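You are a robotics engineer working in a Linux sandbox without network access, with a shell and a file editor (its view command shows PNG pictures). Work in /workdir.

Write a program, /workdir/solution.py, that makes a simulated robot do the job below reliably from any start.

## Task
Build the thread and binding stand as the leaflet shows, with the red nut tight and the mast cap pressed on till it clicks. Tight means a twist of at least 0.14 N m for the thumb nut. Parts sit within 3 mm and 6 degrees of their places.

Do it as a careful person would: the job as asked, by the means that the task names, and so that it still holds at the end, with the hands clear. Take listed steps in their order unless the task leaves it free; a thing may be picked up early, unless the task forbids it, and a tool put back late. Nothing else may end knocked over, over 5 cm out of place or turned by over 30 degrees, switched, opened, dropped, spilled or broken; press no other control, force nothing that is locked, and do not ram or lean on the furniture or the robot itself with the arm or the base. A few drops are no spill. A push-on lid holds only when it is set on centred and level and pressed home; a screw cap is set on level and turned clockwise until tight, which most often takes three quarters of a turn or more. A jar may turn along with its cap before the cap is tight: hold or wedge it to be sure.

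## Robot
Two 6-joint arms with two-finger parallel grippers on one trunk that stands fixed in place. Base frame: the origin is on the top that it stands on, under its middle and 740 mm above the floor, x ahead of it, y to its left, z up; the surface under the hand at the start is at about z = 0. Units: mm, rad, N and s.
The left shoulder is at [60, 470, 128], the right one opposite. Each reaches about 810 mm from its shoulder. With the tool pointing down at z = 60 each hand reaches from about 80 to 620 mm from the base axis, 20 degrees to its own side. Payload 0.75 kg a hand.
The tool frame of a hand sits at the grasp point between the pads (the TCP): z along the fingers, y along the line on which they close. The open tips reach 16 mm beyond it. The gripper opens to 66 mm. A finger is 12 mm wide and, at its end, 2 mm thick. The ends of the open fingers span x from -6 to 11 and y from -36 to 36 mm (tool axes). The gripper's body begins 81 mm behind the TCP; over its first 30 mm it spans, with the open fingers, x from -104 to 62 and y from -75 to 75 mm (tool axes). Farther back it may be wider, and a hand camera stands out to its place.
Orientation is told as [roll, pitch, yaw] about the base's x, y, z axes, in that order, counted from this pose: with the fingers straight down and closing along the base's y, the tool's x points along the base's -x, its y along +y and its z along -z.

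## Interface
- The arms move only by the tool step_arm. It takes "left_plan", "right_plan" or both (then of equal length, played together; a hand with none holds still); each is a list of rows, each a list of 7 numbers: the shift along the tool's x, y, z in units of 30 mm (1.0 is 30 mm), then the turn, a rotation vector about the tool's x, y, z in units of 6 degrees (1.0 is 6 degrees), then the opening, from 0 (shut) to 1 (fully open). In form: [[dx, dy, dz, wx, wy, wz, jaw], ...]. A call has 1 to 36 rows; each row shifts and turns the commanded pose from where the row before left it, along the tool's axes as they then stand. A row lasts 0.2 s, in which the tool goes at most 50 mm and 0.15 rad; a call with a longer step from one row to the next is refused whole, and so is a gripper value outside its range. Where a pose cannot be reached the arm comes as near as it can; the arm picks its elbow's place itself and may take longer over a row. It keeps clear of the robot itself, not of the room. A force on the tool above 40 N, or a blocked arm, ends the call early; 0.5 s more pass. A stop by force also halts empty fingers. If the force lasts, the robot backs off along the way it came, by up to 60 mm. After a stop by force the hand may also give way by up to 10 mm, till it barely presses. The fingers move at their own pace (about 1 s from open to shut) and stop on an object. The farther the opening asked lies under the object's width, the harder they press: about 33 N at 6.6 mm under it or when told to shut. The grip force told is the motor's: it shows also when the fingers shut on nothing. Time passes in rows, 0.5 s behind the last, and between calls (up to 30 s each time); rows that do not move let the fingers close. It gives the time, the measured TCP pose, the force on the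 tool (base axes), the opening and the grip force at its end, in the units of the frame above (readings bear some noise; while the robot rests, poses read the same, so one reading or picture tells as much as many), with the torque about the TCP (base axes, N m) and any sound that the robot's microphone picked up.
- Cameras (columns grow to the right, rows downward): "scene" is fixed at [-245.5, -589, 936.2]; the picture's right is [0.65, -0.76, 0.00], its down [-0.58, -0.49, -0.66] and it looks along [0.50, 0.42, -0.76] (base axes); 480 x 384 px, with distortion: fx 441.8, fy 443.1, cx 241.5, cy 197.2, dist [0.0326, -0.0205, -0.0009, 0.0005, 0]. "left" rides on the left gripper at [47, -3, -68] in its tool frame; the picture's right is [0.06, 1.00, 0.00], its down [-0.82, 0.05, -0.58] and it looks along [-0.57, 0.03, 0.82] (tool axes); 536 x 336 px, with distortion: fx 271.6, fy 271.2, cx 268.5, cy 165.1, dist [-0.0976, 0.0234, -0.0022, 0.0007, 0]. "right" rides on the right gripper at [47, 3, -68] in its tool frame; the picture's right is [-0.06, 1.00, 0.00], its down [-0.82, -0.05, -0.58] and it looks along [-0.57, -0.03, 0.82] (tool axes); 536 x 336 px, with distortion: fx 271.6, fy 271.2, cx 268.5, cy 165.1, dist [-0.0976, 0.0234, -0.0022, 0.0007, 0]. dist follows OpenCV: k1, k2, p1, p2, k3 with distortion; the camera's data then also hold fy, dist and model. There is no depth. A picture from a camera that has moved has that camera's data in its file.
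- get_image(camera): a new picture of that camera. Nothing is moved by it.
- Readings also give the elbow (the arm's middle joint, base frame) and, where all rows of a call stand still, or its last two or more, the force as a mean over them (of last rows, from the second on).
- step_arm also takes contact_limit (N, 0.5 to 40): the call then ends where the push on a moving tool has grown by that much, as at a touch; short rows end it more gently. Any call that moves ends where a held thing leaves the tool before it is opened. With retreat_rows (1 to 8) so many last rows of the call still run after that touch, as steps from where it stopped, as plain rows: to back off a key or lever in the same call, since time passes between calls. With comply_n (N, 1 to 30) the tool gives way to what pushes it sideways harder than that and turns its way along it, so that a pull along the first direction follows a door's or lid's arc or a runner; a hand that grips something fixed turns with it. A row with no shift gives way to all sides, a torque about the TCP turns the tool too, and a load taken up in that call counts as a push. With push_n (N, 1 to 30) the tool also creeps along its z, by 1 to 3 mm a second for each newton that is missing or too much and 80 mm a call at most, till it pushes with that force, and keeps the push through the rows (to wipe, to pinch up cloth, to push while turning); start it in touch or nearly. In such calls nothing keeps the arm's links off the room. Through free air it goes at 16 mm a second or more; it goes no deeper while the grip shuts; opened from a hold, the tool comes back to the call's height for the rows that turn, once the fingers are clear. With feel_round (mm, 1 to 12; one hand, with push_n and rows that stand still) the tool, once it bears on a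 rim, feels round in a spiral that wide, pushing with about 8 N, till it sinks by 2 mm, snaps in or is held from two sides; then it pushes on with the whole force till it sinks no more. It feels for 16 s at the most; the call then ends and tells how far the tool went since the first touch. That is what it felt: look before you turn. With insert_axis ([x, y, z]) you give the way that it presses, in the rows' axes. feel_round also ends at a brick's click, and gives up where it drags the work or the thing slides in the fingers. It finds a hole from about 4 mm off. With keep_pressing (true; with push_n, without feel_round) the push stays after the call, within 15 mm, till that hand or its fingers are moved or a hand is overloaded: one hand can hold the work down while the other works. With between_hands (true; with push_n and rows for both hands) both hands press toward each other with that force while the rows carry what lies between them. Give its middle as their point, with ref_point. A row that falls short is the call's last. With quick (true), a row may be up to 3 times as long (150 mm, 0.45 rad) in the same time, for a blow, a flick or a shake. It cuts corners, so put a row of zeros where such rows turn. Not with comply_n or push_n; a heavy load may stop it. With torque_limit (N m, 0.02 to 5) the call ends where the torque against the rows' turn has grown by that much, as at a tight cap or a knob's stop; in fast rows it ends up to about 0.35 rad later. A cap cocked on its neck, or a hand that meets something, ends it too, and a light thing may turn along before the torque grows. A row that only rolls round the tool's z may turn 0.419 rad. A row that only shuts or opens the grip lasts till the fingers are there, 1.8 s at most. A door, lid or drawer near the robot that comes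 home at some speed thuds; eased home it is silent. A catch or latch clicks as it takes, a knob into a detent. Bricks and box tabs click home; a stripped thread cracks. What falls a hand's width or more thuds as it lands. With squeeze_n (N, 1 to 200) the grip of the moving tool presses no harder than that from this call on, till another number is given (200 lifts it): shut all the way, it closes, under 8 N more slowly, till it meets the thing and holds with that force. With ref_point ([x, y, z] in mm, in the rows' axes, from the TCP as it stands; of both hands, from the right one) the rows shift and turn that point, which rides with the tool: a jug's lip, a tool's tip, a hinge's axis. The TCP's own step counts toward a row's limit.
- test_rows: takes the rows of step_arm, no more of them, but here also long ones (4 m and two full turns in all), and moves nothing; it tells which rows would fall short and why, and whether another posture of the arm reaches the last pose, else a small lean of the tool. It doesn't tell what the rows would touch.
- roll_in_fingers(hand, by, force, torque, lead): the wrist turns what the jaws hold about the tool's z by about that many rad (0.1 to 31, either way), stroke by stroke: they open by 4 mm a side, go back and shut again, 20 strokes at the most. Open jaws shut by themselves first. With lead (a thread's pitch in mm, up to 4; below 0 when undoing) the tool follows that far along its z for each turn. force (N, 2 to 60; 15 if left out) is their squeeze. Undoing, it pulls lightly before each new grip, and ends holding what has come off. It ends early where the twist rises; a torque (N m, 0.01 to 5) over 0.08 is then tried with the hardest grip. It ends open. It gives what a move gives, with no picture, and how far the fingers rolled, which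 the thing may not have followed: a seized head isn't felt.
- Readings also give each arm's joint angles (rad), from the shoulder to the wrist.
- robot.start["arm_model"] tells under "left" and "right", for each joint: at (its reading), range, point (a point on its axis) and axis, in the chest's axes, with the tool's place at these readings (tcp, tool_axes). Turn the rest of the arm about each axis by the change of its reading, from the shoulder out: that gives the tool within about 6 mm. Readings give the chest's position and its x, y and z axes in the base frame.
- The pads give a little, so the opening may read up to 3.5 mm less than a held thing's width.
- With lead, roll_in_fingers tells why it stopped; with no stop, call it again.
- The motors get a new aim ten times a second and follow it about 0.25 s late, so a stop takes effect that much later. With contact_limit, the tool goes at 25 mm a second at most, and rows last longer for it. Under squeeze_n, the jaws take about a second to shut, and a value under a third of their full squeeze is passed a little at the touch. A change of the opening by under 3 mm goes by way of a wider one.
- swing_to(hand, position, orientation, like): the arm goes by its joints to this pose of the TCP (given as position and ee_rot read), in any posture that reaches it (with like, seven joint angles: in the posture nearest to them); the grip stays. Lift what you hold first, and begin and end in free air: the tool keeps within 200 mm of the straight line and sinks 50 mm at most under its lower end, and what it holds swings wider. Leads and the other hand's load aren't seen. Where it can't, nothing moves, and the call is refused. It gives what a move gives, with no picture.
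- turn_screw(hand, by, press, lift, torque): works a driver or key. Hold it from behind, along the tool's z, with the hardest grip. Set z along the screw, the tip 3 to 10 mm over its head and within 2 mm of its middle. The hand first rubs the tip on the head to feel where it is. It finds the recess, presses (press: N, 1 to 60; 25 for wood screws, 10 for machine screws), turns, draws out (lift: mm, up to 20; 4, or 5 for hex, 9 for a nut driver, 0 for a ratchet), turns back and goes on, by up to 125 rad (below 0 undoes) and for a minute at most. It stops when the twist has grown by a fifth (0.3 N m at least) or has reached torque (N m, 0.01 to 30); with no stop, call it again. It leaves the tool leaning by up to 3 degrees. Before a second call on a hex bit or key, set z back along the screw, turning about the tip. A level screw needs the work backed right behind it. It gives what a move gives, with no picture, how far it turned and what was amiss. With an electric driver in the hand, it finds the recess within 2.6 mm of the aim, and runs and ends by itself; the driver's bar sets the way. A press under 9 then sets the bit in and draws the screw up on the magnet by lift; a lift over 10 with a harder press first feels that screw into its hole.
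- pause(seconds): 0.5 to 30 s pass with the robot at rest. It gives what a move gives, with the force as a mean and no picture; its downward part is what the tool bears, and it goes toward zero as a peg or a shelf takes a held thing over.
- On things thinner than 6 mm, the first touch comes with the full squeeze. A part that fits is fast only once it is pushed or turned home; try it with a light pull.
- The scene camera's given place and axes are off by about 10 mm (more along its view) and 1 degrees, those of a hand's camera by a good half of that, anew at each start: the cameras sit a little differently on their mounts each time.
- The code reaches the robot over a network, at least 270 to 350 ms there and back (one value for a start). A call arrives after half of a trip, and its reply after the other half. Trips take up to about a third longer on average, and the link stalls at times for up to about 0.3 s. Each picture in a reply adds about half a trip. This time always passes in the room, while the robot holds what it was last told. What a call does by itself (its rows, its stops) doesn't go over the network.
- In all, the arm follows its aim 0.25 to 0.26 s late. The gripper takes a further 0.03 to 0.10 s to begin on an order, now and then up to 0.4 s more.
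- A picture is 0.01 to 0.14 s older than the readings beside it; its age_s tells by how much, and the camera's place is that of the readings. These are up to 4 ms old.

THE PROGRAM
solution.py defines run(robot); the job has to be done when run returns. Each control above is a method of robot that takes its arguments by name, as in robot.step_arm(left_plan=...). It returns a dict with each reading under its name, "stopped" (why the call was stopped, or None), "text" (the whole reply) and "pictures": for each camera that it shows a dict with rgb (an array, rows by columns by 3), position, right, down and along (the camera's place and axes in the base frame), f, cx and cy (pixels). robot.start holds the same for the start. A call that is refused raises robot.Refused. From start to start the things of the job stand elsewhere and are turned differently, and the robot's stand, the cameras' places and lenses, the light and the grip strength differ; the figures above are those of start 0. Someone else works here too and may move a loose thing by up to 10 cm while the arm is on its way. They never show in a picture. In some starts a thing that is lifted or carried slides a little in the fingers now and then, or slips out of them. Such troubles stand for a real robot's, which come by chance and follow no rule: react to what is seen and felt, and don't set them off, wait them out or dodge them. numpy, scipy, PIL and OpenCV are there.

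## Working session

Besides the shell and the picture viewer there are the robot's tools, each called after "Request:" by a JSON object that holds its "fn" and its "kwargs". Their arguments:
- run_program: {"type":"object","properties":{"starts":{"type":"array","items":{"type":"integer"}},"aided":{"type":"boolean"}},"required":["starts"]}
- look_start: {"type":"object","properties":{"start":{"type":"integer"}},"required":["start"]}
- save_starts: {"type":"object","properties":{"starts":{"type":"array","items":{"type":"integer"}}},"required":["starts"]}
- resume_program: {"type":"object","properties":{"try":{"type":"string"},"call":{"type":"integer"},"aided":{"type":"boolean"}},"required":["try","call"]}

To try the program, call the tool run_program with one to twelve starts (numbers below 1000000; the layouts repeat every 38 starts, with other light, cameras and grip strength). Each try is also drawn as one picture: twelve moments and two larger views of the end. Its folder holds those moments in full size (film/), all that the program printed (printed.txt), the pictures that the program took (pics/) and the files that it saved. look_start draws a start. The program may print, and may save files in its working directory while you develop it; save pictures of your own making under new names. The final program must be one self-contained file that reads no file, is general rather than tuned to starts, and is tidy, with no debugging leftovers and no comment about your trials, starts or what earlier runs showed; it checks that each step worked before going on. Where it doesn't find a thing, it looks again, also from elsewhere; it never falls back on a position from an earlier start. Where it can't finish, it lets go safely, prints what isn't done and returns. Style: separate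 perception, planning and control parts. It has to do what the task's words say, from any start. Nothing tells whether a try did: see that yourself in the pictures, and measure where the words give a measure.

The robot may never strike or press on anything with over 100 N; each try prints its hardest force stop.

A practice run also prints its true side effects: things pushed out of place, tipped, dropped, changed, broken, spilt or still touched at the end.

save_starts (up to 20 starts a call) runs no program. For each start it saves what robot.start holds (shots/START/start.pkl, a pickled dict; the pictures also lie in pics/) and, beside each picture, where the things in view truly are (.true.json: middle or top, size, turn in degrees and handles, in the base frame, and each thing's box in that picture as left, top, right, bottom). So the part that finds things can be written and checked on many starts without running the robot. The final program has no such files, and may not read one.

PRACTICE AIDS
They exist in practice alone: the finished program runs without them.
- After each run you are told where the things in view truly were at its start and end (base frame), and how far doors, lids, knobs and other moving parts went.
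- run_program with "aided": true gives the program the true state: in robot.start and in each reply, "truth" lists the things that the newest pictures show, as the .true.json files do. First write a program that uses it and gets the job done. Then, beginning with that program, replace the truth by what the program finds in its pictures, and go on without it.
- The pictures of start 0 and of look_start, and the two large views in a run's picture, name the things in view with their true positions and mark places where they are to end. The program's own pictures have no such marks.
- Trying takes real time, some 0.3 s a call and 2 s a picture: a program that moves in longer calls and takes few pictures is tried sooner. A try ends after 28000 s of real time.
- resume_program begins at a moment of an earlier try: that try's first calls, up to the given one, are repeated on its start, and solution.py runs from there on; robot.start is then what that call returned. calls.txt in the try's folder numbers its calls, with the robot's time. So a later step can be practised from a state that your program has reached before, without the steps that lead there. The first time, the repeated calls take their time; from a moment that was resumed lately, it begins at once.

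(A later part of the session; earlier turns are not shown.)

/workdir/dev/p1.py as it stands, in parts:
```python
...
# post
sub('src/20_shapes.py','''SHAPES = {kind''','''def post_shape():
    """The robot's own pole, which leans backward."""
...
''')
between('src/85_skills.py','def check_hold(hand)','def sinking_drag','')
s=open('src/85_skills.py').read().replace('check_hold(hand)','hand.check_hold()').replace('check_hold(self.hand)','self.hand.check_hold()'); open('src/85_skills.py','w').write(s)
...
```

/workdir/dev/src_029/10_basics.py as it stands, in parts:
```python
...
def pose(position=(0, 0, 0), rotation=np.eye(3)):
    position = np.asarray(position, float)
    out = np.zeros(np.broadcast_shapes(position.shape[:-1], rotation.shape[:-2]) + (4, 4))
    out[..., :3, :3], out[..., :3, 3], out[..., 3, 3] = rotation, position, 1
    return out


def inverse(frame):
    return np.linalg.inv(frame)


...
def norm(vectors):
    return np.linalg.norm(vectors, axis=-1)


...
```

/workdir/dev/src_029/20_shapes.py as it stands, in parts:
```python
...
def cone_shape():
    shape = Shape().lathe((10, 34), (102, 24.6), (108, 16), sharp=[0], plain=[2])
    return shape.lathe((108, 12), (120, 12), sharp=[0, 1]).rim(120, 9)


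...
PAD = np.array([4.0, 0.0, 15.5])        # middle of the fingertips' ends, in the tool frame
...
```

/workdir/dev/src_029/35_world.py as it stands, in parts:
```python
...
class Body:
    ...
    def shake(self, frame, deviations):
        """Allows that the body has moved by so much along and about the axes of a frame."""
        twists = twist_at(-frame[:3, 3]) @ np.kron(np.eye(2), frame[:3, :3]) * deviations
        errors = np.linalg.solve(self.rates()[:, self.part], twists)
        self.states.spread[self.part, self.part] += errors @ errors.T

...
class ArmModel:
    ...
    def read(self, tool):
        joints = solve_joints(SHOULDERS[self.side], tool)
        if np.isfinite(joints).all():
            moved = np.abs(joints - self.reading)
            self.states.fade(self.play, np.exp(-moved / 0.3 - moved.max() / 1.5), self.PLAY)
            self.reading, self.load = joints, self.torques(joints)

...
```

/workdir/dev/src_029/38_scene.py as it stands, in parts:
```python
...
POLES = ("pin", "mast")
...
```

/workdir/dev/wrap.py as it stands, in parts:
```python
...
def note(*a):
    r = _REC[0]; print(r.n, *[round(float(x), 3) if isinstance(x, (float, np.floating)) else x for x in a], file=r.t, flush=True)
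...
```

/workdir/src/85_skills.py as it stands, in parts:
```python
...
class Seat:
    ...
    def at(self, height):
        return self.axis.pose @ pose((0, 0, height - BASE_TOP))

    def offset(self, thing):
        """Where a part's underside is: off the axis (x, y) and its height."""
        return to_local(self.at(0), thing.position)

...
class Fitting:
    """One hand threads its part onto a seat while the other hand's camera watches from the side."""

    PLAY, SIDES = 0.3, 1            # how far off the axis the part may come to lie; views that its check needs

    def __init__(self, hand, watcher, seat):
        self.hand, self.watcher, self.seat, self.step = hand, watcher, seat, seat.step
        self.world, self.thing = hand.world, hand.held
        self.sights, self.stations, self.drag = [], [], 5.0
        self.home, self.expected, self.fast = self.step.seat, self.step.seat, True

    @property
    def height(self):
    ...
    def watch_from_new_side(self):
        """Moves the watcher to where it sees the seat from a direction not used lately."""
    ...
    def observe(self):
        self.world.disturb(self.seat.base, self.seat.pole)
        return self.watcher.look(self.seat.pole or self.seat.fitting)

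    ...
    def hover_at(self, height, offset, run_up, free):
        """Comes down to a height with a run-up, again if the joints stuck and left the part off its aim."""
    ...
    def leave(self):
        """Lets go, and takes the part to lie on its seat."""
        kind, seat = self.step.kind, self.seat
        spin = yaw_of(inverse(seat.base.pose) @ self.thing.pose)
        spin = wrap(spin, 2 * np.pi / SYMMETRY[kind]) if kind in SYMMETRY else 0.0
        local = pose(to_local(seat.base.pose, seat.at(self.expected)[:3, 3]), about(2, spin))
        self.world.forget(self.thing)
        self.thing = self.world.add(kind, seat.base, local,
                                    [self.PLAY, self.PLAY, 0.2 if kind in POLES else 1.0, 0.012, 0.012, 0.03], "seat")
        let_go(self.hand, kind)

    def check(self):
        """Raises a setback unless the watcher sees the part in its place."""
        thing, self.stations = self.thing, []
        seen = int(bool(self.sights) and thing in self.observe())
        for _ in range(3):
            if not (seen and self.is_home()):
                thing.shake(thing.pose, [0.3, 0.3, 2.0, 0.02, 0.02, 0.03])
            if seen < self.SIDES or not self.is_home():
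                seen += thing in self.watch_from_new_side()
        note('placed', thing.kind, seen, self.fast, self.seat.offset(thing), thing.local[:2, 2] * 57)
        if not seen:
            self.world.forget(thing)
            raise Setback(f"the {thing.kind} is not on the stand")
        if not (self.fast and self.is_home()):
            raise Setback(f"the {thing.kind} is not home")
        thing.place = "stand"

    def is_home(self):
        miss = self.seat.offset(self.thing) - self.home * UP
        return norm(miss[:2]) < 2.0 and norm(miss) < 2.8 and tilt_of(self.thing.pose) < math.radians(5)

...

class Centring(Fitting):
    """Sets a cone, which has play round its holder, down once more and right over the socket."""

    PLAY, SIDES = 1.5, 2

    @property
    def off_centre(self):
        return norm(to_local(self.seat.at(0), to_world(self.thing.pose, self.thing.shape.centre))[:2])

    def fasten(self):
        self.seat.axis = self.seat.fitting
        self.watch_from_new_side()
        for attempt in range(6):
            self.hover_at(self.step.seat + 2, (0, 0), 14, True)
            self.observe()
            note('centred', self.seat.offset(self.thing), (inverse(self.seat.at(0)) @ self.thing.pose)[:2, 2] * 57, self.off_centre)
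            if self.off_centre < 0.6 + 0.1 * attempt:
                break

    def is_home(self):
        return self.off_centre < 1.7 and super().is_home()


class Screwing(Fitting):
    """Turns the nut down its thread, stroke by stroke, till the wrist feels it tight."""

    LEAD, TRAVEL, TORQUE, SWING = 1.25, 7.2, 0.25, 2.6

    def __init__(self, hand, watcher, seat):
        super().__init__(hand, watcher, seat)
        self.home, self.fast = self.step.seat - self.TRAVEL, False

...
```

```bash
cd /workdir; python - <<'E'
p='src/85_skills.py'; s=open(p).read()
a=s[s.index('class Centring(Fitting):'):s.index('class Screwing(Fitting):')]
b='''class Centring(Fitting):
    """A cone has play round its holder, so it is lifted just free of the foam and let go right over the socket."""

    PLAY, TILT, SIDES, TOLERANCE = 1.5, 0.003, 2, 1.7

    def fasten(self):
        self.seat.axis = self.seat.fitting
        self.thing.shake(self.hand.pose @ pose(PAD), [0.3, 0.3, 0.3, 0.01, 0.01, 0])
        for attempt in range(6):
            self.hover_at(self.step.seat + 4.5, (0, 0), 14, True)
            self.observe()
            if not attempt:
                self.watch_from_new_side()
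            note('centred', self.seat.offset(self.thing), (inverse(self.seat.at(0)) @ self.thing.pose)[:2, 2] * 57)
            if norm(self.seat.offset(self.thing)[:2]) < 0.6 + 0.1 * attempt:
                break


'''
s=s.replace(a,b)
def rep(a,b):
    global s
    assert s.count(a)==1,a; s=s.replace(a,b)
rep("""    PLAY, SIDES = 0.3, 1            # how far off the axis the part may come to lie; views that its check needs
""","""    PLAY, TILT = 0.3, 0.012         # how far off the axis, and how much askew, the part may come to lie
    SIDES, TOLERANCE = 1, 2.0       # the views that its check needs, and how far off the axis it passes
""")
rep("0.2 if kind in POLES else 1.0, 0.012, 0.012, 0.03]","0.2 if kind in POLES else 1.0, self.TILT, self.TILT, 0.03]")
rep("[0.3, 0.3, 2.0, 0.02, 0.02, 0.03]","[0.3, 0.3, 2.0, 1.7 * self.TILT, 1.7 * self.TILT, 0.03]")
rep("return norm(miss[:2]) < 2.0 and","return norm(miss[:2]) < self.TOLERANCE and")
open(p,'w').write(s)
p='src/20_shapes.py'; s=open(p).read()
rep("(10, 34), (102, 24.6)","(10, 33.85), (102, 24.45)")
open(p,'w').write(s)
E
sed -i 's/47.3/47.0/; s/22.8/23.0/' dev/cn.py
./mk.sh e12 10 030_start77 8
```

```text
337 CHECKPOINT 8 cpu 40.554
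```

Request:
{"fn": "resume_program", "kwargs": {"try": "030_start77", "call": 337, "aided": true}}

```text
start 77: the program ran to its end; ended at 1166 s after 259 calls; force stops 0; side effects: none; picture: runs/031_start77/film.png
truly, at the start (base frame, mm): spool pin middle [475.0, 157.0, 56.0], turned -90.0 degrees; cone plate middle [199.0, 207.0, 8.0], turned -62.0 degrees; foam ring middle [167.0, -69.0, 5.0], turned 126.0 degrees; cone holder middle [100.0, -251.0, 21.0], turned -26.0 degrees; blue thread cone middle [363.0, 306.0, 60.0], turned -101.0 degrees; spool pin middle [475.0, 109.0, 56.0], turned -90.0 degrees; cone plate middle [358.0, 431.0, 8.0], turned 152.0 degrees; foam ring middle [169.0, 97.0, 5.0], turned 176.0 degrees; cone holder middle [173.0, -223.0, 21.0], turned -172.0 degrees; yellow thread cone middle [533.0, 294.0, 60.0], turned -173.0 degrees; felt brake ring middle [137.0, -362.0, 4.0], turned -28.0 degrees; reel disc middle [328.0, -285.0, 8.0], turned -90.0 degrees; reel disc middle [494.0, -284.0, 8.0], turned -89.0 degrees; small binding roll middle [368.0, -579.0, 11.0], turned 175.0 degrees; brass collar middle [398.0, -435.0, 6.0], turned -168.0 degrees; square mast middle [475.0, 205.0, 129.0], turned -90.0 degrees
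truly, at the end (base frame, mm): cone plate middle [340.0, 148.0, 40.0], turned -49.0 degrees; foam ring middle [339.0, 24.0, 40.0], turned 142.0 degrees; blue thread cone middle [339.0, 148.0, 105.0], turned -127.0 degrees; cone plate middle [340.0, 24.0, 40.0], turned 93.0 degrees; foam ring middle [339.0, 148.0, 40.0], turned -169.0 degrees; yellow thread cone middle [339.0, 25.0, 105.0], turned -170.0 degrees; felt brake ring middle [137.0, -362.0, 4.0], turned -28.0 degrees; reel disc middle [328.0, -285.0, 8.0], turned -90.0 degrees; reel disc middle [494.0, -284.0, 8.0], turned -89.0 degrees; small binding roll middle [368.0, -579.0, 11.0], turned 175.0 degrees; brass collar middle [398.0, -435.0, 6.0], turned -168.0 degrees; square mast middle [475.0, 205.0, 129.0], turned -90.0 degrees; guide arm middle [485.0, -78.0, 6.0], turned -101.0 degrees; thumb nut middle [442.0, 39.0, 8.0], turned 54.0 degrees; mast cap middle [416.0, -377.0, 8.0], turned -98.0 degrees; pin block middle [475.0, 157.0, 19.0], turned -90.0 degrees
all done
```

```bash
cd /workdir; cp dev/final_029.py solution.py; python dev/cn.py 031; grep -E "CONE|=====|SETBACK|placed" runs/031_start77/trace.txt | sed -e 's/ pin .* eye/ eye/' -e 's/\.0\([],]\)/\1/g' -e 's/CONE //' -e 's/True true //' -e 's/  */ /g' | cut -c1-130 | tail -36
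```

```text
77 b l 391 held est [  0.31   0.98 113.84] true [0. 1.] 0 | after est [0.53 1.44] true [0. 1.] | shift tool [0. 0.] [-0.17  0.48] lean 0 [0.7  0.71]
77 b l 425 held est [ -0.05   0.07 113.83] true [0. 0.] 1 | after est [0.22 0.54] true [0. 1.] | shift tool [-0.69  0.72] [-0.13  0.53] lean 0 [0.69 0.72]
77 b l 456 held est [ -0.66   0.27 116.28] true [-1.  0.] 1 | after est [-0.58  0.48] true [-1.  1.] | shift tool [-0.7   0.71] [-0.09  0.21] lean 0 [0.7  0.71]
77 y l 509 held est [ -0.49   0.08 115.58] true [-1.  1.] 2 | after est [0.69 0.9 ] true [0. 1.] | shift tool [0.52 0.85] [-0.09  1.43] lean 12 [0.85 0.52]
77 y l 555 held est [ -1.31  -0.19 116.72] true [-1.  2.] 0 | after est [0.03 0.51] true [0. 1.] | shift tool [1.37 0.36] [0.07 1.51] lean 20 [0.87 0.5 ]
77 y l 586 held est [ -0.65   0.28 114.76] true [-1.  1.] 0 | after est [-0.64  0.76] true [-1.  2.] | shift tool [-0.86  0.5 ] [-0.42  0.25] lean 19 [0.86 0.5 ]
held est [0.7  0.44] held true [0.82 1.08] err [0.34 1.02]
after est [0.51 0.84] true [0.58 1.22] err nominal [0.43 0.64] ('socket', array([0.5 , 0.64])) ('pin', array([0.36, 0.68])) ('plate', array([0.48, 0.83]))
true shift [0.58 0.82]
459 seat [339, 148, 105] 0 mid [ -0.6 0.42 110.38] foot [-0.62 0.38 45.38] eye [ 58. -211. 165.]
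461 seat [339, 148, 105] 0 mid [ -0.58 0.48 110.45] foot [-0.68 0.41 45.45] eye [-106. -188. 171.]
461 placed blue cone 2 True [-0.81 0.31 45.56] [0.08 0.06]
461 ===== 9 yellow cone
476 hand [338, 21, 192] 2 mid [ -0.85 -1.44 195.42] foot [ 0.58 -2.97 130.45] eye [ -99. -176. 206.]
478 hand [338, 22, 193] 2 mid [ 0.58 -3.31 196.69] foot [ 1.29 -3.16 131.7 ] eye [ 155. -155. 168.]
496 hand [338, 23, 105] 0 mid [ -0.07 -2.03 109.75] foot [-2.19 0.66 44.84] eye [ 157. -155. 167.]
501 hand [336, 25, 110] 3 mid [ -1.05 -0.42 114.93] foot [-1.35 -0.41 49.93] eye [ 157. -155. 167.]
503 hand [336, 25, 108] 3 mid [ -3.18 2.53 112.92] foot [-1.92 -1.3 48.05] eye [-139. -144. 203.]
506 hand [339, 24, 108] 2 mid [ -0.89 0.55 112.8 ] foot [-0.82 0.79 47.8 ] eye [-139. -144. 203.]
509 hand [339, 24, 110] 2 mid [ -0.49 0.08 115.58] foot [-0.3 -0.13 50.58] eye [-140. -144. 203.]
512 seat [340, 24, 105] 0 mid [ 0.02 0.34 110.24] foot [-0.18 0.29 45.24] eye [-140. -145. 203.]
514 seat [340, 24, 105] 0 mid [ 0.69 0.9 109.69] foot [ 0.5 0.86 44.69] eye [ 122. -122. 158.]
514 placed yellow cone 2 True [ 0.83 0.9 44.64] [0.17 0.03]
514 ===== again
525 hand [341, 25, 105] 1 mid [ 1.76 1.38 110.43] foot [ 0.23 0.55 45.45] eye [-123. -124. 154.]
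527 hand [341, 24, 105] 1 mid [ 1.94 1.11 110.26] foot [ 1. 0.57 45.27] eye [ 143. -145. 206.]
530 hand [338, 23, 108] 0 mid [ -0.88 -1.26 113.47] foot [ 2.09 -3.72 48.58] eye [ 143. -146. 206.]
532 hand [338, 24, 106] 0 mid [ -2.16 -0.42 110.67] foot [-1.87 0.15 45.67] eye [-121. -123. 154.]
537 hand [339, 24, 110] 1 mid [ -1.24 -0.86 114.84] foot [-1.09 -1.17 49.84] eye [-121. -122. 155.]
540 hand [339, 24, 108] 0 mid [ -1.5 -0.81 113.03] foot [-1.49 -0.91 48.03] eye [-120. -122. 155.]
543 hand [339, 24, 109] 0 mid [ -1.26 -0.69 114.3 ] foot [-1.15 -0.89 49.3 ] eye [-121. -121. 155.]
548 hand [339, 25, 109] 0 mid [ -1.47 0.75 113.64] foot [-1.31 0.64 48.64] eye [-120. -121. 155.]
555 hand [339, 25, 112] 0 mid [ -1.31 -0.19 116.72] foot [-1.12 -0.35 51.72] eye [-120. -121. 154.]
558 seat [340, 24, 105] 0 mid [ -0.45 0.08 110.93] foot [-0.54 0.06 45.94] eye [-120. -121. 154.]
561 seat [340, 24, 105] 0 mid [ 0.03 0.51 110.72] foot [-0.02 0.55 45.72] eye [ 96. -97. 149.]
561 placed yellow cone 2 True [ 0.31 0.6 45.67] [ 0.05 -0.04]
561 ===== again
574 hand [339, 24, 105] 1 mid [ -0.49 0.31 110.72] foot [-0.87 -0.12 45.72] eye [-120. -124. 154.]
576 hand [339, 24, 105] 1 mid [ -0.57 -0.07 110.67] foot [-0.31 -0.06 45.67] eye [ 143. -143. 206.]
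581 hand [339, 25, 107] 1 mid [ -0.22 0.51 112.8 ] foot [ 1.2 -0.03 47.82] eye [ 143. -143. 206.]
583 hand [339, 25, 105] 1 mid [ -1.01 1.63 110.28] foot [-0.25 1.77 45.28] eye [-125. -128. 153.]
586 hand [339, 24, 109] 0 mid [ -0.65 0.28 114.76] foot [-0.77 0.4 49.76] eye [-125. -127. 154.]
589 seat [339, 25, 105] 0 mid [ -1.55 -0.11 109.84] foot [-1.58 -0.1 44.84] eye [-125. -126. 154.]
592 seat [339, 25, 105] 0 mid [ -0.64 0.76 109.61] foot [-0.72 0.78 44.61] eye [102. -98. 145.]
592 placed yellow cone 2 True [-0.4 0.83 44.57] [ 0.07 -0.01]
```

```bash
cd /workdir; sed -i 's/(10, 33.85), (102, 24.45)/(10, 34), (102, 24.6)/' src/20_shapes.py; sed -i 's/= 1.5, 0.003, 2, 1.7/= 1.5, 0.003, 2, 1.6/' src/85_skills.py; ./mkfinal.sh; diff solution.py dev/final_029.py; cp solution.py dev/final_032.py
```

```text
2751 solution.py
2327,2328c2327
<         self.fitting = next(thing for thing in self.stack if thing.kind in dict(FITTINGS))
<         self.axis = self.pole or self.fitting
---
>         self.axis = self.pole or next(thing for thing in self.stack if thing.kind in dict(FITTINGS))
2350,2351c2349
<     PLAY, TILT = 0.3, 0.012         # how far off the axis, and how much askew, the part may come to lie
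<     SIDES, TOLERANCE = 1, 2.0       # the views that its check needs, and how far off the axis it passes
---
>     PLAY, SIDES = 0.3, 1            # how far off the axis the part may come to lie; views that its check needs
2377c2375
<         return self.watcher.look(self.seat.pole or self.seat.fitting)
---
>         return self.watcher.look(self.seat.axis)
2471c2469
<                                     [self.PLAY, self.PLAY, 0.2 if kind in POLES else 1.0, self.TILT, self.TILT, 0.03], "seat")
---
>                                     [self.PLAY, self.PLAY, 0.2 if kind in POLES else 1.0, 0.012, 0.012, 0.03], "seat")
2480c2478
<                 thing.shake(thing.pose, [0.3, 0.3, 2.0, 1.7 * self.TILT, 1.7 * self.TILT, 0.03])
---
>                 thing.shake(thing.pose, [0.3, 0.3, 2.0, 0.02, 0.02, 0.03])
2492c2490
<         return norm(miss[:2]) < self.TOLERANCE and norm(miss) < 2.8 and tilt_of(self.thing.pose) < math.radians(5)
---
>         return norm(miss[:2]) < 2.0 and norm(miss) < 2.8 and tilt_of(self.thing.pose) < math.radians(5)
2510c2508
<     """A cone has play round its holder, so it is lifted just free of the foam and let go right over the socket."""
---
>     """Sets a cone, which has play round its holder, down once more and right in the middle."""
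2512c2510
<     PLAY, TILT, SIDES, TOLERANCE = 1.5, 0.003, 2, 1.6
---
>     PLAY, SIDES = 1.5, 2
2515,2523c2513,2517
<         self.seat.axis = self.seat.fitting
<         self.thing.shake(self.hand.pose @ pose(PAD), [0.3, 0.3, 0.3, 0.01, 0.01, 0])
<         for attempt in range(6):
<             self.hover_at(self.step.seat + 4.5, (0, 0), 14, True)
<             self.observe()
<             if not attempt:
<                 self.watch_from_new_side()
<             if norm(self.seat.offset(self.thing)[:2]) < 0.6 + 0.1 * attempt:
<                 break
---
>         self.hover_at(self.step.seat + 2, (0, 0), 14, True)
> 
>     def is_home(self):
>         middle = to_local(self.seat.at(0), to_world(self.thing.pose, self.thing.shape.centre))
>         return norm(middle[:2]) < 1.9 and super().is_home()
```

Request:
{"fn": "run_program", "kwargs": {"starts": [86,87,88,89,90,91,92,93,94,95,96,97]}}

```text
start 86: the program ran to its end; ended at 1507 s after 791 calls; force stops 0; side effects: none; picture: runs/032_start86/film.png
truly, at the start (base frame, mm): spool pin middle [460.0, 39.0, 56.0], turned -59.0 degrees; cone plate middle [164.0, 213.0, 8.0], turned -9.0 degrees; foam ring middle [144.0, 17.0, 5.0], turned -117.0 degrees; cone holder middle [159.0, -164.0, 21.0], turned 98.0 degrees; blue thread cone middle [350.0, 242.0, 60.0], turned 118.0 degrees; spool pin middle [484.0, -2.0, 56.0], turned -59.0 degrees; cone plate middle [517.0, 222.0, 8.0], turned 119.0 degrees; foam ring middle [104.0, -93.0, 5.0], turned 106.0 degrees; cone holder middle [488.0, -95.0, 21.0], turned -145.0 degrees; yellow thread cone middle [332.0, 373.0, 60.0], turned -20.0 degrees; felt brake ring middle [463.0, -442.0, 4.0], turned -142.0 degrees; reel disc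 middle [217.0, -419.0, 8.0], turned -86.0 degrees; reel disc middle [434.0, -286.0, 8.0], turned -87.0 degrees; small binding roll middle [-6.0, -236.0, 11.0], turned -150.0 degrees; brass collar middle [182.0, -247.0, 6.0], turned 32.0 degrees; square mast middle [435.0, 80.0, 129.0], turned -59.0 degrees
truly, at the end (base frame, mm): cone plate middle [290.0, 48.0, 40.0], turned 5.0 degrees; foam ring middle [290.0, 48.0, 40.0], turned -132.0 degrees; blue thread cone middle [290.0, 48.0, 105.0], turned 103.0 degrees; cone plate middle [290.0, -77.0, 40.0], turned 87.0 degrees; foam ring middle [289.0, -77.0, 40.0], turned 119.0 degrees; yellow thread cone middle [290.0, -77.0, 105.0], turned -66.0 degrees; reel disc middle [290.0, -220.0, 65.0], turned -88.0 degrees; reel disc middle [290.0, -220.0, 40.0], turned -73.0 degrees; small binding roll middle [288.0, -219.0, 46.0], turned 149.0 degrees; brass collar middle [290.0, -220.0, 78.0], turned 45.0 degrees; square mast middle [290.0, -15.0, 138.0], turned -90.0 degrees; guide arm middle [290.0, -15.0, 246.0], turned 91.0 degrees; thumb nut middle [290.0, -220.0, 93.0], turned -28.0 degrees; mast cap middle [290.0, -15.0, 261.0], turned -120.0 degrees; stand foot middle [290.0, -98.0, 49.0], turned -90.0 degrees
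The stand is built, with the nut tight and the cap clicked on.

start 87: the program ran to its end; ended at 1543 s after 824 calls; force stops 0; side effects: none; picture: runs/032_start87/film.png
truly, at the start (base frame, mm): spool pin middle [413.0, 37.0, 56.0], turned -96.0 degrees; cone plate middle [93.0, 185.0, 8.0], turned -77.0 degrees; foam ring middle [103.0, 9.0, 5.0], turned -34.0 degrees; cone holder middle [165.0, -193.0, 21.0], turned -107.0 degrees; blue thread cone middle [559.0, 125.0, 60.0], turned -5.0 degrees; spool pin middle [408.0, -11.0, 56.0], turned -96.0 degrees; cone plate middle [330.0, 252.0, 8.0], turned 136.0 degrees; foam ring middle [37.0, -98.0, 5.0], turned -29.0 degrees; cone holder middle [72.0, -264.0, 21.0], turned -3.0 degrees; yellow thread cone middle [481.0, 234.0, 60.0], turned -100.0 degrees; felt brake ring middle [426.0, -460.0, 4.0], turned 61.0 degrees; reel disc middle [268.0, -368.0, 8.0], turned 179.0 degrees; reel disc middle [447.0, -334.0, 8.0], turned -92.0 degrees; small binding roll middle [443.0, -582.0, 11.0], turned -133.0 degrees; brass collar middle [403.0, -162.0, 6.0], turned -95.0 degrees; square mast middle [418.0, 84.0, 129.0], turned -96.0 degrees
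truly, at the end (base frame, mm): cone plate middle [290.0, -26.0, 40.0], turned -44.0 degrees; blue thread cone middle [289.0, 97.0, 105.0], turned -36.0 degrees; cone plate middle [290.0, 98.0, 40.0], turned 121.0 degrees; foam ring middle [289.0, -27.0, 40.0], turned 153.0 degrees; yellow thread cone middle [290.0, -26.0, 105.0], turned -129.0 degrees; reel disc middle [290.0, -170.0, 65.0], turned -151.0 degrees; reel disc middle [290.0, -170.0, 40.0], turned -62.0 degrees; brass collar middle [290.0, -170.0, 78.0], turned -50.0 degrees; square mast middle [290.0, 35.0, 138.0], turned -180.0 degrees; guide arm middle [290.0, 35.0, 246.0], turned -90.0 degrees; thumb nut middle [290.0, -170.0, 93.0], turned 153.0 degrees; mast cap middle [290.0, 35.0, 261.0], turned 157.0 degrees
The stand is built, with the nut tight and the cap clicked on.

start 88: the program ran to its end; ended at 1545 s after 830 calls; force stops 0; side effects: none; picture: runs/032_start88/film.png
truly, at the start (base frame, mm): spool pin middle [457.0, 90.0, 56.0], turned -92.0 degrees; cone plate middle [327.0, 336.0, 8.0], turned 8.0 degrees; foam ring middle [220.0, 51.0, 5.0], turned -101.0 degrees; cone holder middle [219.0, -124.0, 21.0], turned -164.0 degrees; blue thread cone middle [273.0, 210.0, 60.0], turned -164.0 degrees; spool pin middle [456.0, 42.0, 56.0], turned -92.0 degrees; cone plate middle [541.0, 247.0, 8.0], turned -140.0 degrees; foam ring middle [513.0, -202.0, 5.0], turned -173.0 degrees; cone holder middle [97.0, -104.0, 21.0], turned -142.0 degrees; yellow thread cone middle [448.0, 433.0, 60.0], turned 79.0 degrees; felt brake ring middle [475.0, -481.0, 4.0], turned 150.0 degrees; reel disc middle [304.0, -335.0, 8.0], turned -89.0 degrees; reel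 disc middle [481.0, -346.0, 8.0], turned -96.0 degrees; small binding roll middle [367.0, -505.0, 11.0], turned 98.0 degrees; brass collar middle [516.0, -39.0, 6.0], turned 155.0 degrees; square mast middle [459.0, 138.0, 129.0], turned -92.0 degrees
truly, at the end (base frame, mm): cone plate middle [340.0, 98.0, 40.0], turned -3.0 degrees; foam ring middle [340.0, 99.0, 40.0], turned -116.0 degrees; blue thread cone middle [338.0, 97.0, 105.0], turned -178.0 degrees; cone plate middle [340.0, -26.0, 40.0], turned -169.0 degrees; foam ring middle [339.0, -27.0, 40.0], turned -126.0 degrees; yellow thread cone middle [340.0, -25.0, 105.0], turned 19.0 degrees; reel disc middle [340.0, -170.0, 65.0], turned -73.0 degrees; reel disc middle [340.0, -170.0, 40.0], turned -61.0 degrees; small binding roll middle [340.0, -169.0, 46.0], turned 145.0 degrees; brass collar middle [340.0, -170.0, 78.0], turned 152.0 degrees; square mast middle [340.0, 35.0, 138.0], turned -180.0 degrees; guide arm middle [339.0, 35.0, 246.0], turned -90.0 degrees; thumb nut middle [340.0, -170.0, 93.0], turned 39.0 degrees; mast cap middle [340.0, 35.0, 261.0], turned 0.0 degrees
The stand is built, with the nut tight and the cap clicked on.

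start 89: the program ran to its end; ended at 1510 s after 838 calls; force stops 0; side effects: none; picture: runs/032_start89/film.png
truly, at the start (base frame, mm): spool pin middle [487.0, 261.0, 56.0], turned -78.0 degrees; cone plate middle [644.0, 464.0, 8.0], turned 108.0 degrees; foam ring middle [123.0, 221.0, 5.0], turned -150.0 degrees; cone holder middle [492.0, -72.0, 21.0], turned 18.0 degrees; blue thread cone middle [247.0, 528.0, 60.0], turned 39.0 degrees; spool pin middle [497.0, 214.0, 56.0], turned -78.0 degrees; cone plate middle [410.0, 421.0, 8.0], turned -83.0 degrees; foam ring middle [218.0, 163.0, 5.0], turned 18.0 degrees; cone holder middle [148.0, -77.0, 21.0], turned 83.0 degrees; yellow thread cone middle [227.0, 382.0, 60.0], turned -3.0 degrees; felt brake ring middle [416.0, -351.0, 4.0], turned 112.0 degrees; reel disc middle [172.0, -263.0, 8.0], turned -69.0 degrees; reel disc middle [454.0, -187.0, 8.0], turned 93.0 degrees; small binding roll middle [514.0, -410.0, 11.0], turned -178.0 degrees; brass collar middle [497.0, 139.0, 6.0], turned 47.0 degrees; square mast middle [478.0, 308.0, 129.0], turned -78.0 degrees
truly, at the end (base frame, mm): cone plate middle [340.0, 123.0, 40.0], turned 63.0 degrees; blue thread cone middle [340.0, 248.0, 105.0], turned -7.0 degrees; cone plate middle [340.0, 247.0, 40.0], turned -113.0 degrees; yellow thread cone middle [340.0, 123.0, 105.0], turned -17.0 degrees; reel disc middle [340.0, -20.0, 65.0], turned 171.0 degrees; reel disc middle [340.0, -20.0, 40.0], turned 124.0 degrees; small binding roll middle [341.0, -20.0, 46.0], turned -118.0 degrees; brass collar middle [340.0, -20.0, 78.0], turned 17.0 degrees; square mast middle [340.0, 185.0, 138.0], turned -180.0 degrees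; guide arm middle [340.0, 185.0, 246.0], turned -90.0 degrees; thumb nut middle [340.0, -20.0, 93.0], turned -44.0 degrees; mast cap middle [340.0, 185.0, 261.0], turned -132.0 degrees; pin block middle [487.0, 261.0, 19.0], turned -78.0 degrees; stand foot middle [340.0, 102.0, 49.0], turned -90.0 degrees
The stand is built, with the nut tight and the cap clicked on.

start 90: the program ran to its end; ended at 1599 s after 861 calls; force stops 0; side effects: none; picture: runs/032_start90/film.png
truly, at the start (base frame, mm): spool pin middle [497.0, 155.0, 56.0], turned -112.0 degrees; cone plate middle [395.0, 350.0, 8.0], turned -155.0 degrees; foam ring middle [224.0, 61.0, 5.0], turned 21.0 degrees; cone holder middle [205.0, -34.0, 21.0], turned -162.0 degrees; blue thread cone middle [248.0, 279.0, 60.0], turned 134.0 degrees; spool pin middle [479.0, 110.0, 56.0], turned -112.0 degrees; cone plate middle [659.0, 309.0, 8.0], turned -17.0 degrees; foam ring middle [149.0, -143.0, 5.0], turned -175.0 degrees; cone holder middle [161.0, -289.0, 21.0], turned 138.0 degrees; yellow thread cone middle [367.0, 483.0, 60.0], turned -144.0 degrees; felt brake ring middle [433.0, -495.0, 4.0], turned 102.0 degrees; reel disc middle [348.0, -277.0, 8.0], turned -88.0 degrees; reel disc middle [495.0, -295.0, 8.0], turned -90.0 degrees; small binding roll middle [243.0, -482.0, 11.0], turned -56.0 degrees; brass collar middle [381.0, -433.0, 6.0], turned -167.0 degrees; square mast middle [515.0, 200.0, 129.0], turned -112.0 degrees
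truly, at the end (base frame, mm): cone plate middle [340.0, 147.0, 40.0], turned 177.0 degrees; foam ring middle [340.0, 148.0, 40.0], turned 19.0 degrees; blue thread cone middle [341.0, 147.0, 105.0], turned 133.0 degrees; cone plate middle [340.0, 23.0, 40.0], turned -63.0 degrees; foam ring middle [340.0, 22.0, 40.0], turned 167.0 degrees; yellow thread cone middle [340.0, 24.0, 105.0], turned 159.0 degrees; reel disc middle [340.0, -120.0, 40.0], turned -71.0 degrees; reel disc middle [340.0, -120.0, 65.0], turned -61.0 degrees; small binding roll middle [339.0, -120.0, 46.0], turned 50.0 degrees; brass collar middle [340.0, -120.0, 78.0], turned -122.0 degrees; square mast middle [340.0, 85.0, 138.0], turned -180.0 degrees; guide arm middle [340.0, 85.0, 246.0], turned -91.0 degrees; thumb nut middle [340.0, -120.0, 93.0], turned 30.0 degrees; mast cap middle [340.0, 85.0, 261.0], turned 41.0 degrees
The stand is built, with the nut tight and the cap clicked on.

start 91: the program ran to its end; ended at 1731 s after 933 calls; force stops 0; side effects: none; picture: runs/032_start91/film.png
truly, at the start (base frame, mm): spool pin middle [412.0, 41.0, 56.0], turned -92.0 degrees; cone plate middle [73.0, 309.0, 8.0], turned -30.0 degrees; foam ring middle [177.0, 161.0, 5.0], turned 68.0 degrees; blue thread cone middle [303.0, 258.0, 60.0], turned -13.0 degrees; spool pin middle [410.0, -7.0, 56.0], turned -92.0 degrees; cone plate middle [521.0, 222.0, 8.0], turned -68.0 degrees; foam ring middle [151.0, -194.0, 5.0], turned 22.0 degrees; cone holder middle [154.0, -98.0, 21.0], turned 109.0 degrees; yellow thread cone middle [408.0, 396.0, 60.0], turned 172.0 degrees; felt brake ring middle [426.0, -443.0, 4.0], turned 161.0 degrees; reel disc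 middle [255.0, -372.0, 8.0], turned -73.0 degrees; reel disc middle [439.0, -306.0, 8.0], turned -85.0 degrees; small binding roll middle [302.0, -536.0, 11.0], turned 26.0 degrees; brass collar middle [496.0, 99.0, 6.0], turned -66.0 degrees; square mast middle [414.0, 89.0, 129.0], turned -92.0 degrees; guide arm middle [156.0, 38.0, 6.0], turned -62.0 degrees
truly, at the end (base frame, mm): cone plate middle [290.0, -26.0, 40.0], turned 31.0 degrees; foam ring middle [289.0, 98.0, 40.0], turned 8.0 degrees; blue thread cone middle [290.0, 97.0, 105.0], turned -27.0 degrees; cone plate middle [289.0, 97.0, 40.0], turned -99.0 degrees; foam ring middle [290.0, -26.0, 40.0], turned -9.0 degrees; yellow thread cone middle [290.0, -28.0, 105.0], turned 130.0 degrees; reel disc middle [290.0, -170.0, 65.0], turned -57.0 degrees; reel disc middle [290.0, -170.0, 40.0], turned -69.0 degrees; small binding roll middle [289.0, -170.0, 46.0], turned 87.0 degrees; brass collar middle [290.0, -170.0, 78.0], turned -35.0 degrees; square mast middle [290.0, 35.0, 138.0], turned -90.0 degrees; guide arm middle [290.0, 35.0, 246.0], turned -90.0 degrees; thumb nut middle [290.0, -170.0, 93.0], turned 75.0 degrees; mast cap middle [290.0, 35.0, 261.0], turned 47.0 degrees
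Setback with the foam: the foam is not where it was.
Setback with the yellow cone: the yellow cone is not home.
Setback with the yellow cone: the yellow cone is not home.
The stand is built, with the nut tight and the cap clicked on.

start 92: the program ran to its end; ended at 1542 s after 806 calls; force stops 0; side effects: none; picture: runs/032_start92/film.png
truly, at the start (base frame, mm): spool pin middle [479.0, 93.0, 56.0], turned -104.0 degrees; cone plate middle [110.0, 289.0, 8.0], turned 169.0 degrees; foam ring middle [84.0, 107.0, 5.0], turned -176.0 degrees; cone holder middle [399.0, -210.0, 21.0], turned -133.0 degrees; blue thread cone middle [340.0, 361.0, 60.0], turned -140.0 degrees; spool pin middle [467.0, 46.0, 56.0], turned -104.0 degrees; cone plate middle [361.0, 238.0, 8.0], turned -90.0 degrees; foam ring middle [177.0, -3.0, 5.0], turned -71.0 degrees; cone holder middle [166.0, -297.0, 21.0], turned -138.0 degrees; yellow thread cone middle [471.0, 442.0, 60.0], turned -152.0 degrees; felt brake ring middle [411.0, -470.0, 4.0], turned 61.0 degrees; reel disc middle [299.0, -339.0, 8.0], turned -90.0 degrees; reel disc middle [451.0, -345.0, 8.0], turned -87.0 degrees; small binding roll middle [268.0, -570.0, 11.0], turned -133.0 degrees; brass collar middle [454.0, -29.0, 6.0], turned 129.0 degrees; square mast middle [490.0, 139.0, 129.0], turned -104.0 degrees
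truly, at the end (base frame, mm): cone plate middle [290.0, -27.0, 40.0], turned 140.0 degrees; blue thread cone middle [289.0, 96.0, 105.0], turned 175.0 degrees; cone plate middle [290.0, 97.0, 40.0], turned -105.0 degrees; foam ring middle [289.0, -26.0, 40.0], turned -116.0 degrees; yellow thread cone middle [290.0, -26.0, 105.0], turned 148.0 degrees; reel disc middle [290.0, -170.0, 65.0], turned -59.0 degrees; reel disc middle [290.0, -170.0, 40.0], turned -57.0 degrees; small binding roll middle [290.0, -170.0, 46.0], turned -57.0 degrees; brass collar middle [290.0, -170.0, 78.0], turned 146.0 degrees; square mast middle [290.0, 35.0, 138.0], turned -179.0 degrees; guide arm middle [290.0, 35.0, 246.0], turned -91.0 degrees; thumb nut middle [290.0, -170.0, 93.0], turned -34.0 degrees; mast cap middle [290.0, 35.0, 261.0], turned -104.0 degrees
The stand is built, with the nut tight and the cap clicked on.

start 93: the program ran to its end; ended at 1533 s after 842 calls; force stops 0; side effects: none; picture: runs/032_start93/film.png
truly, at the start (base frame, mm): spool pin middle [480.0, 162.0, 56.0], turned -90.0 degrees; cone plate middle [73.0, 138.0, 8.0], turned -27.0 degrees; foam ring middle [214.0, 186.0, 5.0], turned -43.0 degrees; cone holder middle [232.0, 5.0, 21.0], turned 134.0 degrees; blue thread cone middle [617.0, 174.0, 60.0], turned -180.0 degrees; spool pin middle [480.0, 114.0, 56.0], turned -90.0 degrees; cone plate middle [536.0, 358.0, 8.0], turned 172.0 degrees; foam ring middle [433.0, 321.0, 5.0], turned -82.0 degrees; cone holder middle [180.0, -263.0, 21.0], turned 65.0 degrees; yellow thread cone middle [349.0, 288.0, 60.0], turned 2.0 degrees; felt brake ring middle [507.0, -408.0, 4.0], turned -64.0 degrees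; reel disc middle [224.0, -414.0, 8.0], turned -64.0 degrees; reel disc middle [503.0, -278.0, 8.0], turned -95.0 degrees; small binding roll middle [410.0, -551.0, 11.0], turned 133.0 degrees; brass collar middle [239.0, -92.0, 6.0], turned 60.0 degrees; square mast middle [480.0, 210.0, 129.0], turned -90.0 degrees
truly, at the end (base frame, mm): cone plate middle [340.0, 147.0, 40.0], turned 3.0 degrees; blue thread cone middle [340.0, 148.0, 105.0], turned -179.0 degrees; cone plate middle [340.0, 24.0, 40.0], turned 129.0 degrees; foam ring middle [340.0, 24.0, 40.0], turned 173.0 degrees; yellow thread cone middle [340.0, 25.0, 105.0], turned -28.0 degrees; reel disc middle [340.0, -120.0, 65.0], turned -31.0 degrees; reel disc middle [340.0, -120.0, 40.0], turned -80.0 degrees; brass collar middle [340.0, -120.0, 78.0], turned -46.0 degrees; square mast middle [340.0, 85.0, 138.0], turned -179.0 degrees; guide arm middle [340.0, 85.0, 246.0], turned -90.0 degrees; thumb nut middle [340.0, -120.0, 93.0], turned -109.0 degrees; mast cap middle [340.0, 85.0, 261.0], turned -110.0 degrees; pin block middle [480.0, 161.0, 19.0], turned -90.0 degrees
The stand is built, with the nut tight and the cap clicked on.

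start 94: the program ran to its end; ended at 1492 s after 813 calls; force stops 0; side effects: none; picture: runs/032_start94/film.png
truly, at the start (base frame, mm): spool pin middle [490.0, 39.0, 56.0], turned -102.0 degrees; cone plate middle [316.0, 241.0, 8.0], turned -57.0 degrees; foam ring middle [157.0, 7.0, 5.0], turned -75.0 degrees; cone holder middle [228.0, -181.0, 21.0], turned -169.0 degrees; blue thread cone middle [179.0, 315.0, 60.0], turned -97.0 degrees; spool pin middle [480.0, -8.0, 56.0], turned -102.0 degrees; cone plate middle [499.0, 222.0, 8.0], turned -105.0 degrees; foam ring middle [149.0, 112.0, 5.0], turned -61.0 degrees; cone holder middle [137.0, -184.0, 21.0], turned -156.0 degrees; yellow thread cone middle [374.0, 363.0, 60.0], turned -13.0 degrees; felt brake ring middle [491.0, -565.0, 4.0], turned -88.0 degrees; reel disc middle [347.0, -384.0, 8.0], turned -93.0 degrees; reel disc middle [498.0, -397.0, 8.0], turned -86.0 degrees; small binding roll middle [247.0, -548.0, 11.0], turned 105.0 degrees; brass collar middle [217.0, -409.0, 6.0], turned 30.0 degrees; square mast middle [500.0, 86.0, 129.0], turned -102.0 degrees
truly, at the end (base frame, mm): cone plate middle [340.0, 48.0, 40.0], turned -76.0 degrees; foam ring middle [339.0, -76.0, 40.0], turned -75.0 degrees; blue thread cone middle [339.0, 47.0, 105.0], turned -112.0 degrees; cone plate middle [340.0, -77.0, 40.0], turned -137.0 degrees; foam ring middle [339.0, 49.0, 40.0], turned -76.0 degrees; yellow thread cone middle [339.0, -76.0, 105.0], turned -56.0 degrees; reel disc middle [340.0, -220.0, 65.0], turned -63.0 degrees; reel disc middle [340.0, -220.0, 40.0], turned -57.0 degrees; brass collar middle [340.0, -220.0, 78.0], turned 89.0 degrees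; square mast middle [340.0, -15.0, 138.0], turned -180.0 degrees; guide arm middle [340.0, -15.0, 246.0], turned 90.0 degrees; thumb nut middle [340.0, -220.0, 93.0], turned -112.0 degrees; mast cap middle [340.0, -15.0, 261.0], turned 129.0 degrees; stand foot middle [340.0, -97.0, 49.0], turned -90.0 degrees
The stand is built, with the nut tight and the cap clicked on.

start 95: the program ran to its end; ended at 1601 s after 876 calls; force stops 0; side effects: none; picture: runs/032_start95/film.png
truly, at the start (base frame, mm): spool pin middle [477.0, 71.0, 56.0], turned -87.0 degrees; cone plate middle [240.0, 231.0, 8.0], turned -45.0 degrees; foam ring middle [209.0, 95.0, 5.0], turned -93.0 degrees; cone holder middle [180.0, -217.0, 21.0], turned -98.0 degrees; blue thread cone middle [307.0, 461.0, 60.0], turned -109.0 degrees; spool pin middle [480.0, 23.0, 56.0], turned -87.0 degrees; cone plate middle [598.0, 287.0, 8.0], turned -62.0 degrees; foam ring middle [158.0, -54.0, 5.0], turned -167.0 degrees; cone holder middle [267.0, -448.0, 21.0], turned -93.0 degrees; yellow thread cone middle [407.0, 310.0, 60.0], turned -144.0 degrees; felt brake ring middle [236.0, -272.0, 4.0], turned 80.0 degrees; reel disc middle [340.0, -342.0, 8.0], turned 0.0 degrees; reel disc middle [495.0, -345.0, 8.0], turned -90.0 degrees; small binding roll middle [449.0, -552.0, 11.0], turned -159.0 degrees; brass collar middle [164.0, -379.0, 6.0], turned 7.0 degrees; square mast middle [475.0, 119.0, 129.0], turned -87.0 degrees
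truly, at the end (base frame, mm): cone plate middle [340.0, 97.0, 40.0], turned -44.0 degrees; blue thread cone middle [340.0, 98.0, 105.0], turned -154.0 degrees; cone plate middle [340.0, -26.0, 40.0], turned -106.0 degrees; foam ring middle [340.0, -26.0, 40.0], turned 177.0 degrees; yellow thread cone middle [340.0, -25.0, 105.0], turned -174.0 degrees; reel disc middle [340.0, -169.0, 65.0], turned 14.0 degrees; reel disc middle [340.0, -170.0, 40.0], turned -60.0 degrees; brass collar middle [341.0, -170.0, 78.0], turned 8.0 degrees; square mast middle [340.0, 35.0, 138.0], turned -180.0 degrees; guide arm middle [340.0, 35.0, 246.0], turned 89.0 degrees; thumb nut middle [340.0, -170.0, 93.0], turned -161.0 degrees; mast cap middle [340.0, 35.0, 261.0], turned -28.0 degrees
The stand is built, with the nut tight and the cap clicked on.

start 96: the program ran to its end; ended at 1478 s after 818 calls; force stops 0; side effects: none; picture: runs/032_start96/film.png
truly, at the start (base frame, mm): spool pin middle [471.0, 53.0, 56.0], turned -80.0 degrees; cone plate middle [171.0, 217.0, 8.0], turned -5.0 degrees; foam ring middle [269.0, 163.0, 5.0], turned 98.0 degrees; cone holder middle [208.0, -197.0, 21.0], turned 150.0 degrees; blue thread cone middle [166.0, 360.0, 60.0], turned 27.0 degrees; spool pin middle [479.0, 5.0, 56.0], turned -80.0 degrees; cone plate middle [425.0, 262.0, 8.0], turned -156.0 degrees; foam ring middle [197.0, -69.0, 5.0], turned -86.0 degrees; cone holder middle [119.0, -60.0, 21.0], turned 133.0 degrees; yellow thread cone middle [565.0, 278.0, 60.0], turned -135.0 degrees; felt brake ring middle [222.0, -447.0, 4.0], turned -158.0 degrees; reel disc middle [362.0, -381.0, 8.0], turned -95.0 degrees; reel disc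 middle [548.0, -518.0, 8.0], turned 146.0 degrees; small binding roll middle [269.0, -552.0, 11.0], turned 10.0 degrees; brass collar middle [529.0, -356.0, 6.0], turned -69.0 degrees; square mast middle [463.0, 100.0, 129.0], turned -80.0 degrees
truly, at the end (base frame, mm): cone plate middle [340.0, -77.0, 40.0], turned 102.0 degrees; blue thread cone middle [339.0, 49.0, 105.0], turned 12.0 degrees; foam ring middle [340.0, -77.0, 40.0], turned 38.0 degrees; yellow thread cone middle [339.0, -76.0, 105.0], turned -176.0 degrees; reel disc middle [340.0, -220.0, 40.0], turned -63.0 degrees; reel disc middle [340.0, -220.0, 65.0], turned -167.0 degrees; small binding roll middle [340.0, -219.0, 46.0], turned 71.0 degrees; brass collar middle [341.0, -220.0, 78.0], turned -67.0 degrees; square mast middle [340.0, -15.0, 138.0], turned -89.0 degrees; guide arm middle [340.0, -15.0, 246.0], turned -89.0 degrees; thumb nut middle [340.0, -220.0, 93.0], turned 111.0 degrees; mast cap middle [340.0, -15.0, 261.0], turned 42.0 degrees; stand foot middle [340.0, -97.0, 49.0], turned -90.0 degrees
The stand is built, with the nut tight and the cap clicked on.

start 97: the program ran to its end; ended at 1565 s after 866 calls; force stops 0; side effects: none; picture: runs/032_start97/film.png
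truly, at the start (base frame, mm): spool pin middle [486.0, 159.0, 56.0], turned -74.0 degrees; cone plate middle [339.0, 316.0, 8.0], turned -84.0 degrees; foam ring middle [134.0, 324.0, 5.0], turned 8.0 degrees; cone holder middle [155.0, -217.0, 21.0], turned 130.0 degrees; blue thread cone middle [203.0, 418.0, 60.0], turned -161.0 degrees; spool pin middle [500.0, 113.0, 56.0], turned -74.0 degrees; cone plate middle [611.0, 245.0, 8.0], turned -152.0 degrees; foam ring middle [195.0, 101.0, 5.0], turned 4.0 degrees; cone holder middle [120.0, -74.0, 21.0], turned 27.0 degrees; yellow thread cone middle [449.0, 437.0, 60.0], turned -43.0 degrees; felt brake ring middle [401.0, -502.0, 4.0], turned -97.0 degrees; reel disc middle [296.0, -317.0, 8.0], turned -86.0 degrees; reel disc middle [473.0, -317.0, 8.0], turned -109.0 degrees; small binding roll middle [113.0, -344.0, 11.0], turned 0.0 degrees; brass collar middle [432.0, 33.0, 6.0], turned 80.0 degrees; square mast middle [472.0, 205.0, 129.0], turned -74.0 degrees
truly, at the end (base frame, mm): cone plate middle [340.0, 147.0, 40.0], turned -100.0 degrees; foam ring middle [339.0, 23.0, 40.0], turned 23.0 degrees; blue thread cone middle [340.0, 147.0, 105.0], turned 137.0 degrees; cone plate middle [339.0, 23.0, 40.0], turned 177.0 degrees; foam ring middle [340.0, 148.0, 40.0], turned 33.0 degrees; yellow thread cone middle [340.0, 25.0, 105.0], turned -104.0 degrees; reel disc middle [340.0, -120.0, 65.0], turned -70.0 degrees; reel disc middle [340.0, -120.0, 40.0], turned -79.0 degrees; brass collar middle [340.0, -120.0, 78.0], turned 117.0 degrees; square mast middle [340.0, 85.0, 138.0], turned -89.0 degrees; guide arm middle [340.0, 85.0, 246.0], turned -90.0 degrees; thumb nut middle [340.0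, -120.0, 93.0], turned 120.0 degrees; mast cap middle [340.0, 85.0, 261.0], turned 67.0 degrees
Setback with the blue cone: the blue cone is not where it was.
The stand is built, with the nut tight and the cap clicked on.
```

```bash
cd /workdir; rm -rf dev/src_032; cp -r src dev/src_032; python - <<'E'
import cv2,glob,numpy as np
T=[]
for s in range(86,98):
    im=cv2.imread(sorted(glob.glob(f'runs/032_start{s}/film/*.png'))[-1]); im=cv2.resize(im,(480,384)); cv2.putText(im,str(s),(5,25),0,.9,(0,0,255),2); T.append(im)
cv2.imwrite('v/ends032.png',np.vstack([np.hstack(T[i:i+4]) for i in (0,4,8)]))
E
cmp solution.py runs/032_start97/solution.py && echo identical; python -m pyflakes solution.py; grep -n -E "open\(|pickle|json|import os|truth|note\(|TODO|debug|start [0-9]|run [0-9]" solution.py; grep -c "print(" solution.py; grep -n "#" solution.py | grep -v "=====" | cut -c1-170
```

```text
identical
4
21:# Geometry and kinematics (mm and rad; poses are 4 x 4 matrices in the base frame)
180:# Shapes of the parts (origin: middle of the underside, z up)
406:# A finger, from the middle of the closed jaws (tool axes): the edges that the hand's camera
407:# sees, and the corners of its blade and root.
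414:PAD = np.array([4.0, 0.0, 15.5])        # middle of the fingertips' ends, in the tool frame
429:# Slices of a finger (z, x from, x to, y from, y to, balls) and balls (x, y, z, radius), in tool axes
471:# Perception 1: pictures, and fitting a shape's edges to them
493:        self.blocked = np.zeros(image.shape[:2], np.uint8)      # the pixels that the fingers take up
494:        self.free = self.blocked == 0                           # the pixels that nothing known accounts for
725:# Perception 2: one Kalman filter for the arms' reading errors and the poses of all things
892:# Perception 3: finding things by colour and following them by their edges
895:# log(red / green), log(blue / green), leeway of both, and the range of log brightness (table: 0)
909:NEAREST_WALLS = (680.0, -580.0)         # x of the wall ahead and y of the wall on the right, till they are seen
910:GLIMPSED, ATTESTED = 1.2, 4.0          # the evidence of one good sighting at the most, and of several
911:HELD_CREEP = np.array([0.15, 0.05, 0.15, 0.003, 0.005, 0.002])     # along and about the tool's axes
1120:        if thing.kind != "pin" or thing.parent.side != picture.camera:         # its own hand sees a pin end on
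1355:# Perception 4: a part that has fallen, and may lie in any pose and on top of other things
1375:    REACH, HIGHEST = 260.0, 45.0        # how far from the spot the part may lie, and how high up
1501:        self.shaded = grown(self.ground, 15) > 10        # the table beside a solid, whose shadow looks like a pole
1580:# Planning 1: free room and routes
1692:# Planning 2: the leaflet's steps, and how and with which hand to take each part
1695:# A part goes on the upright axis at y along the base. Heights are those of its underside: it can
1696:# catch at the gates and ends at its seat. The slack is how far off the axis it still slips in.
1712:# width between the fingers, heights of the fingertips on the part, usable leans (degrees)
1723:SYMMETRY = {"mast": 4, "guide": 2}          # all other parts are round
1862:# Planning 3: where to look from
1907:# Control 1: moving a hand along true poses, against the joints' sag and friction
1926:SAG = np.array([0, 3.0, 2.6, 20, 10, 0]) * 1e-3              # rad per N m of weight
1927:DRAG = np.array([2.7, 1.0, 7.0, 3.0, 3.5, 3.5]) * 1e-3      # rad that a moving joint trails
2148:# Control 2: looking round
2151:# heading toward the robot's middle (degrees), distance from the shoulder, height, lean, further yaw (degrees)
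2209:# Control 3: taking, carrying and letting go
2316:# Control 4: fitting a part onto the stand
2350:    PLAY, TILT = 0.3, 0.012         # how far off the axis, and how much askew, the part may come to lie
2351:    SIDES, TOLERANCE = 1, 2.0       # the views that its check needs, and how far off the axis it passes
2593:# The job
2708:        for pin in self.world.all("pin", "table"):      # it may be easier to take by its other end
2749:    except Exception as trouble:        # whatever stopped the job, the hands must let go and clear it
python3.13: No module named pyflakes
```

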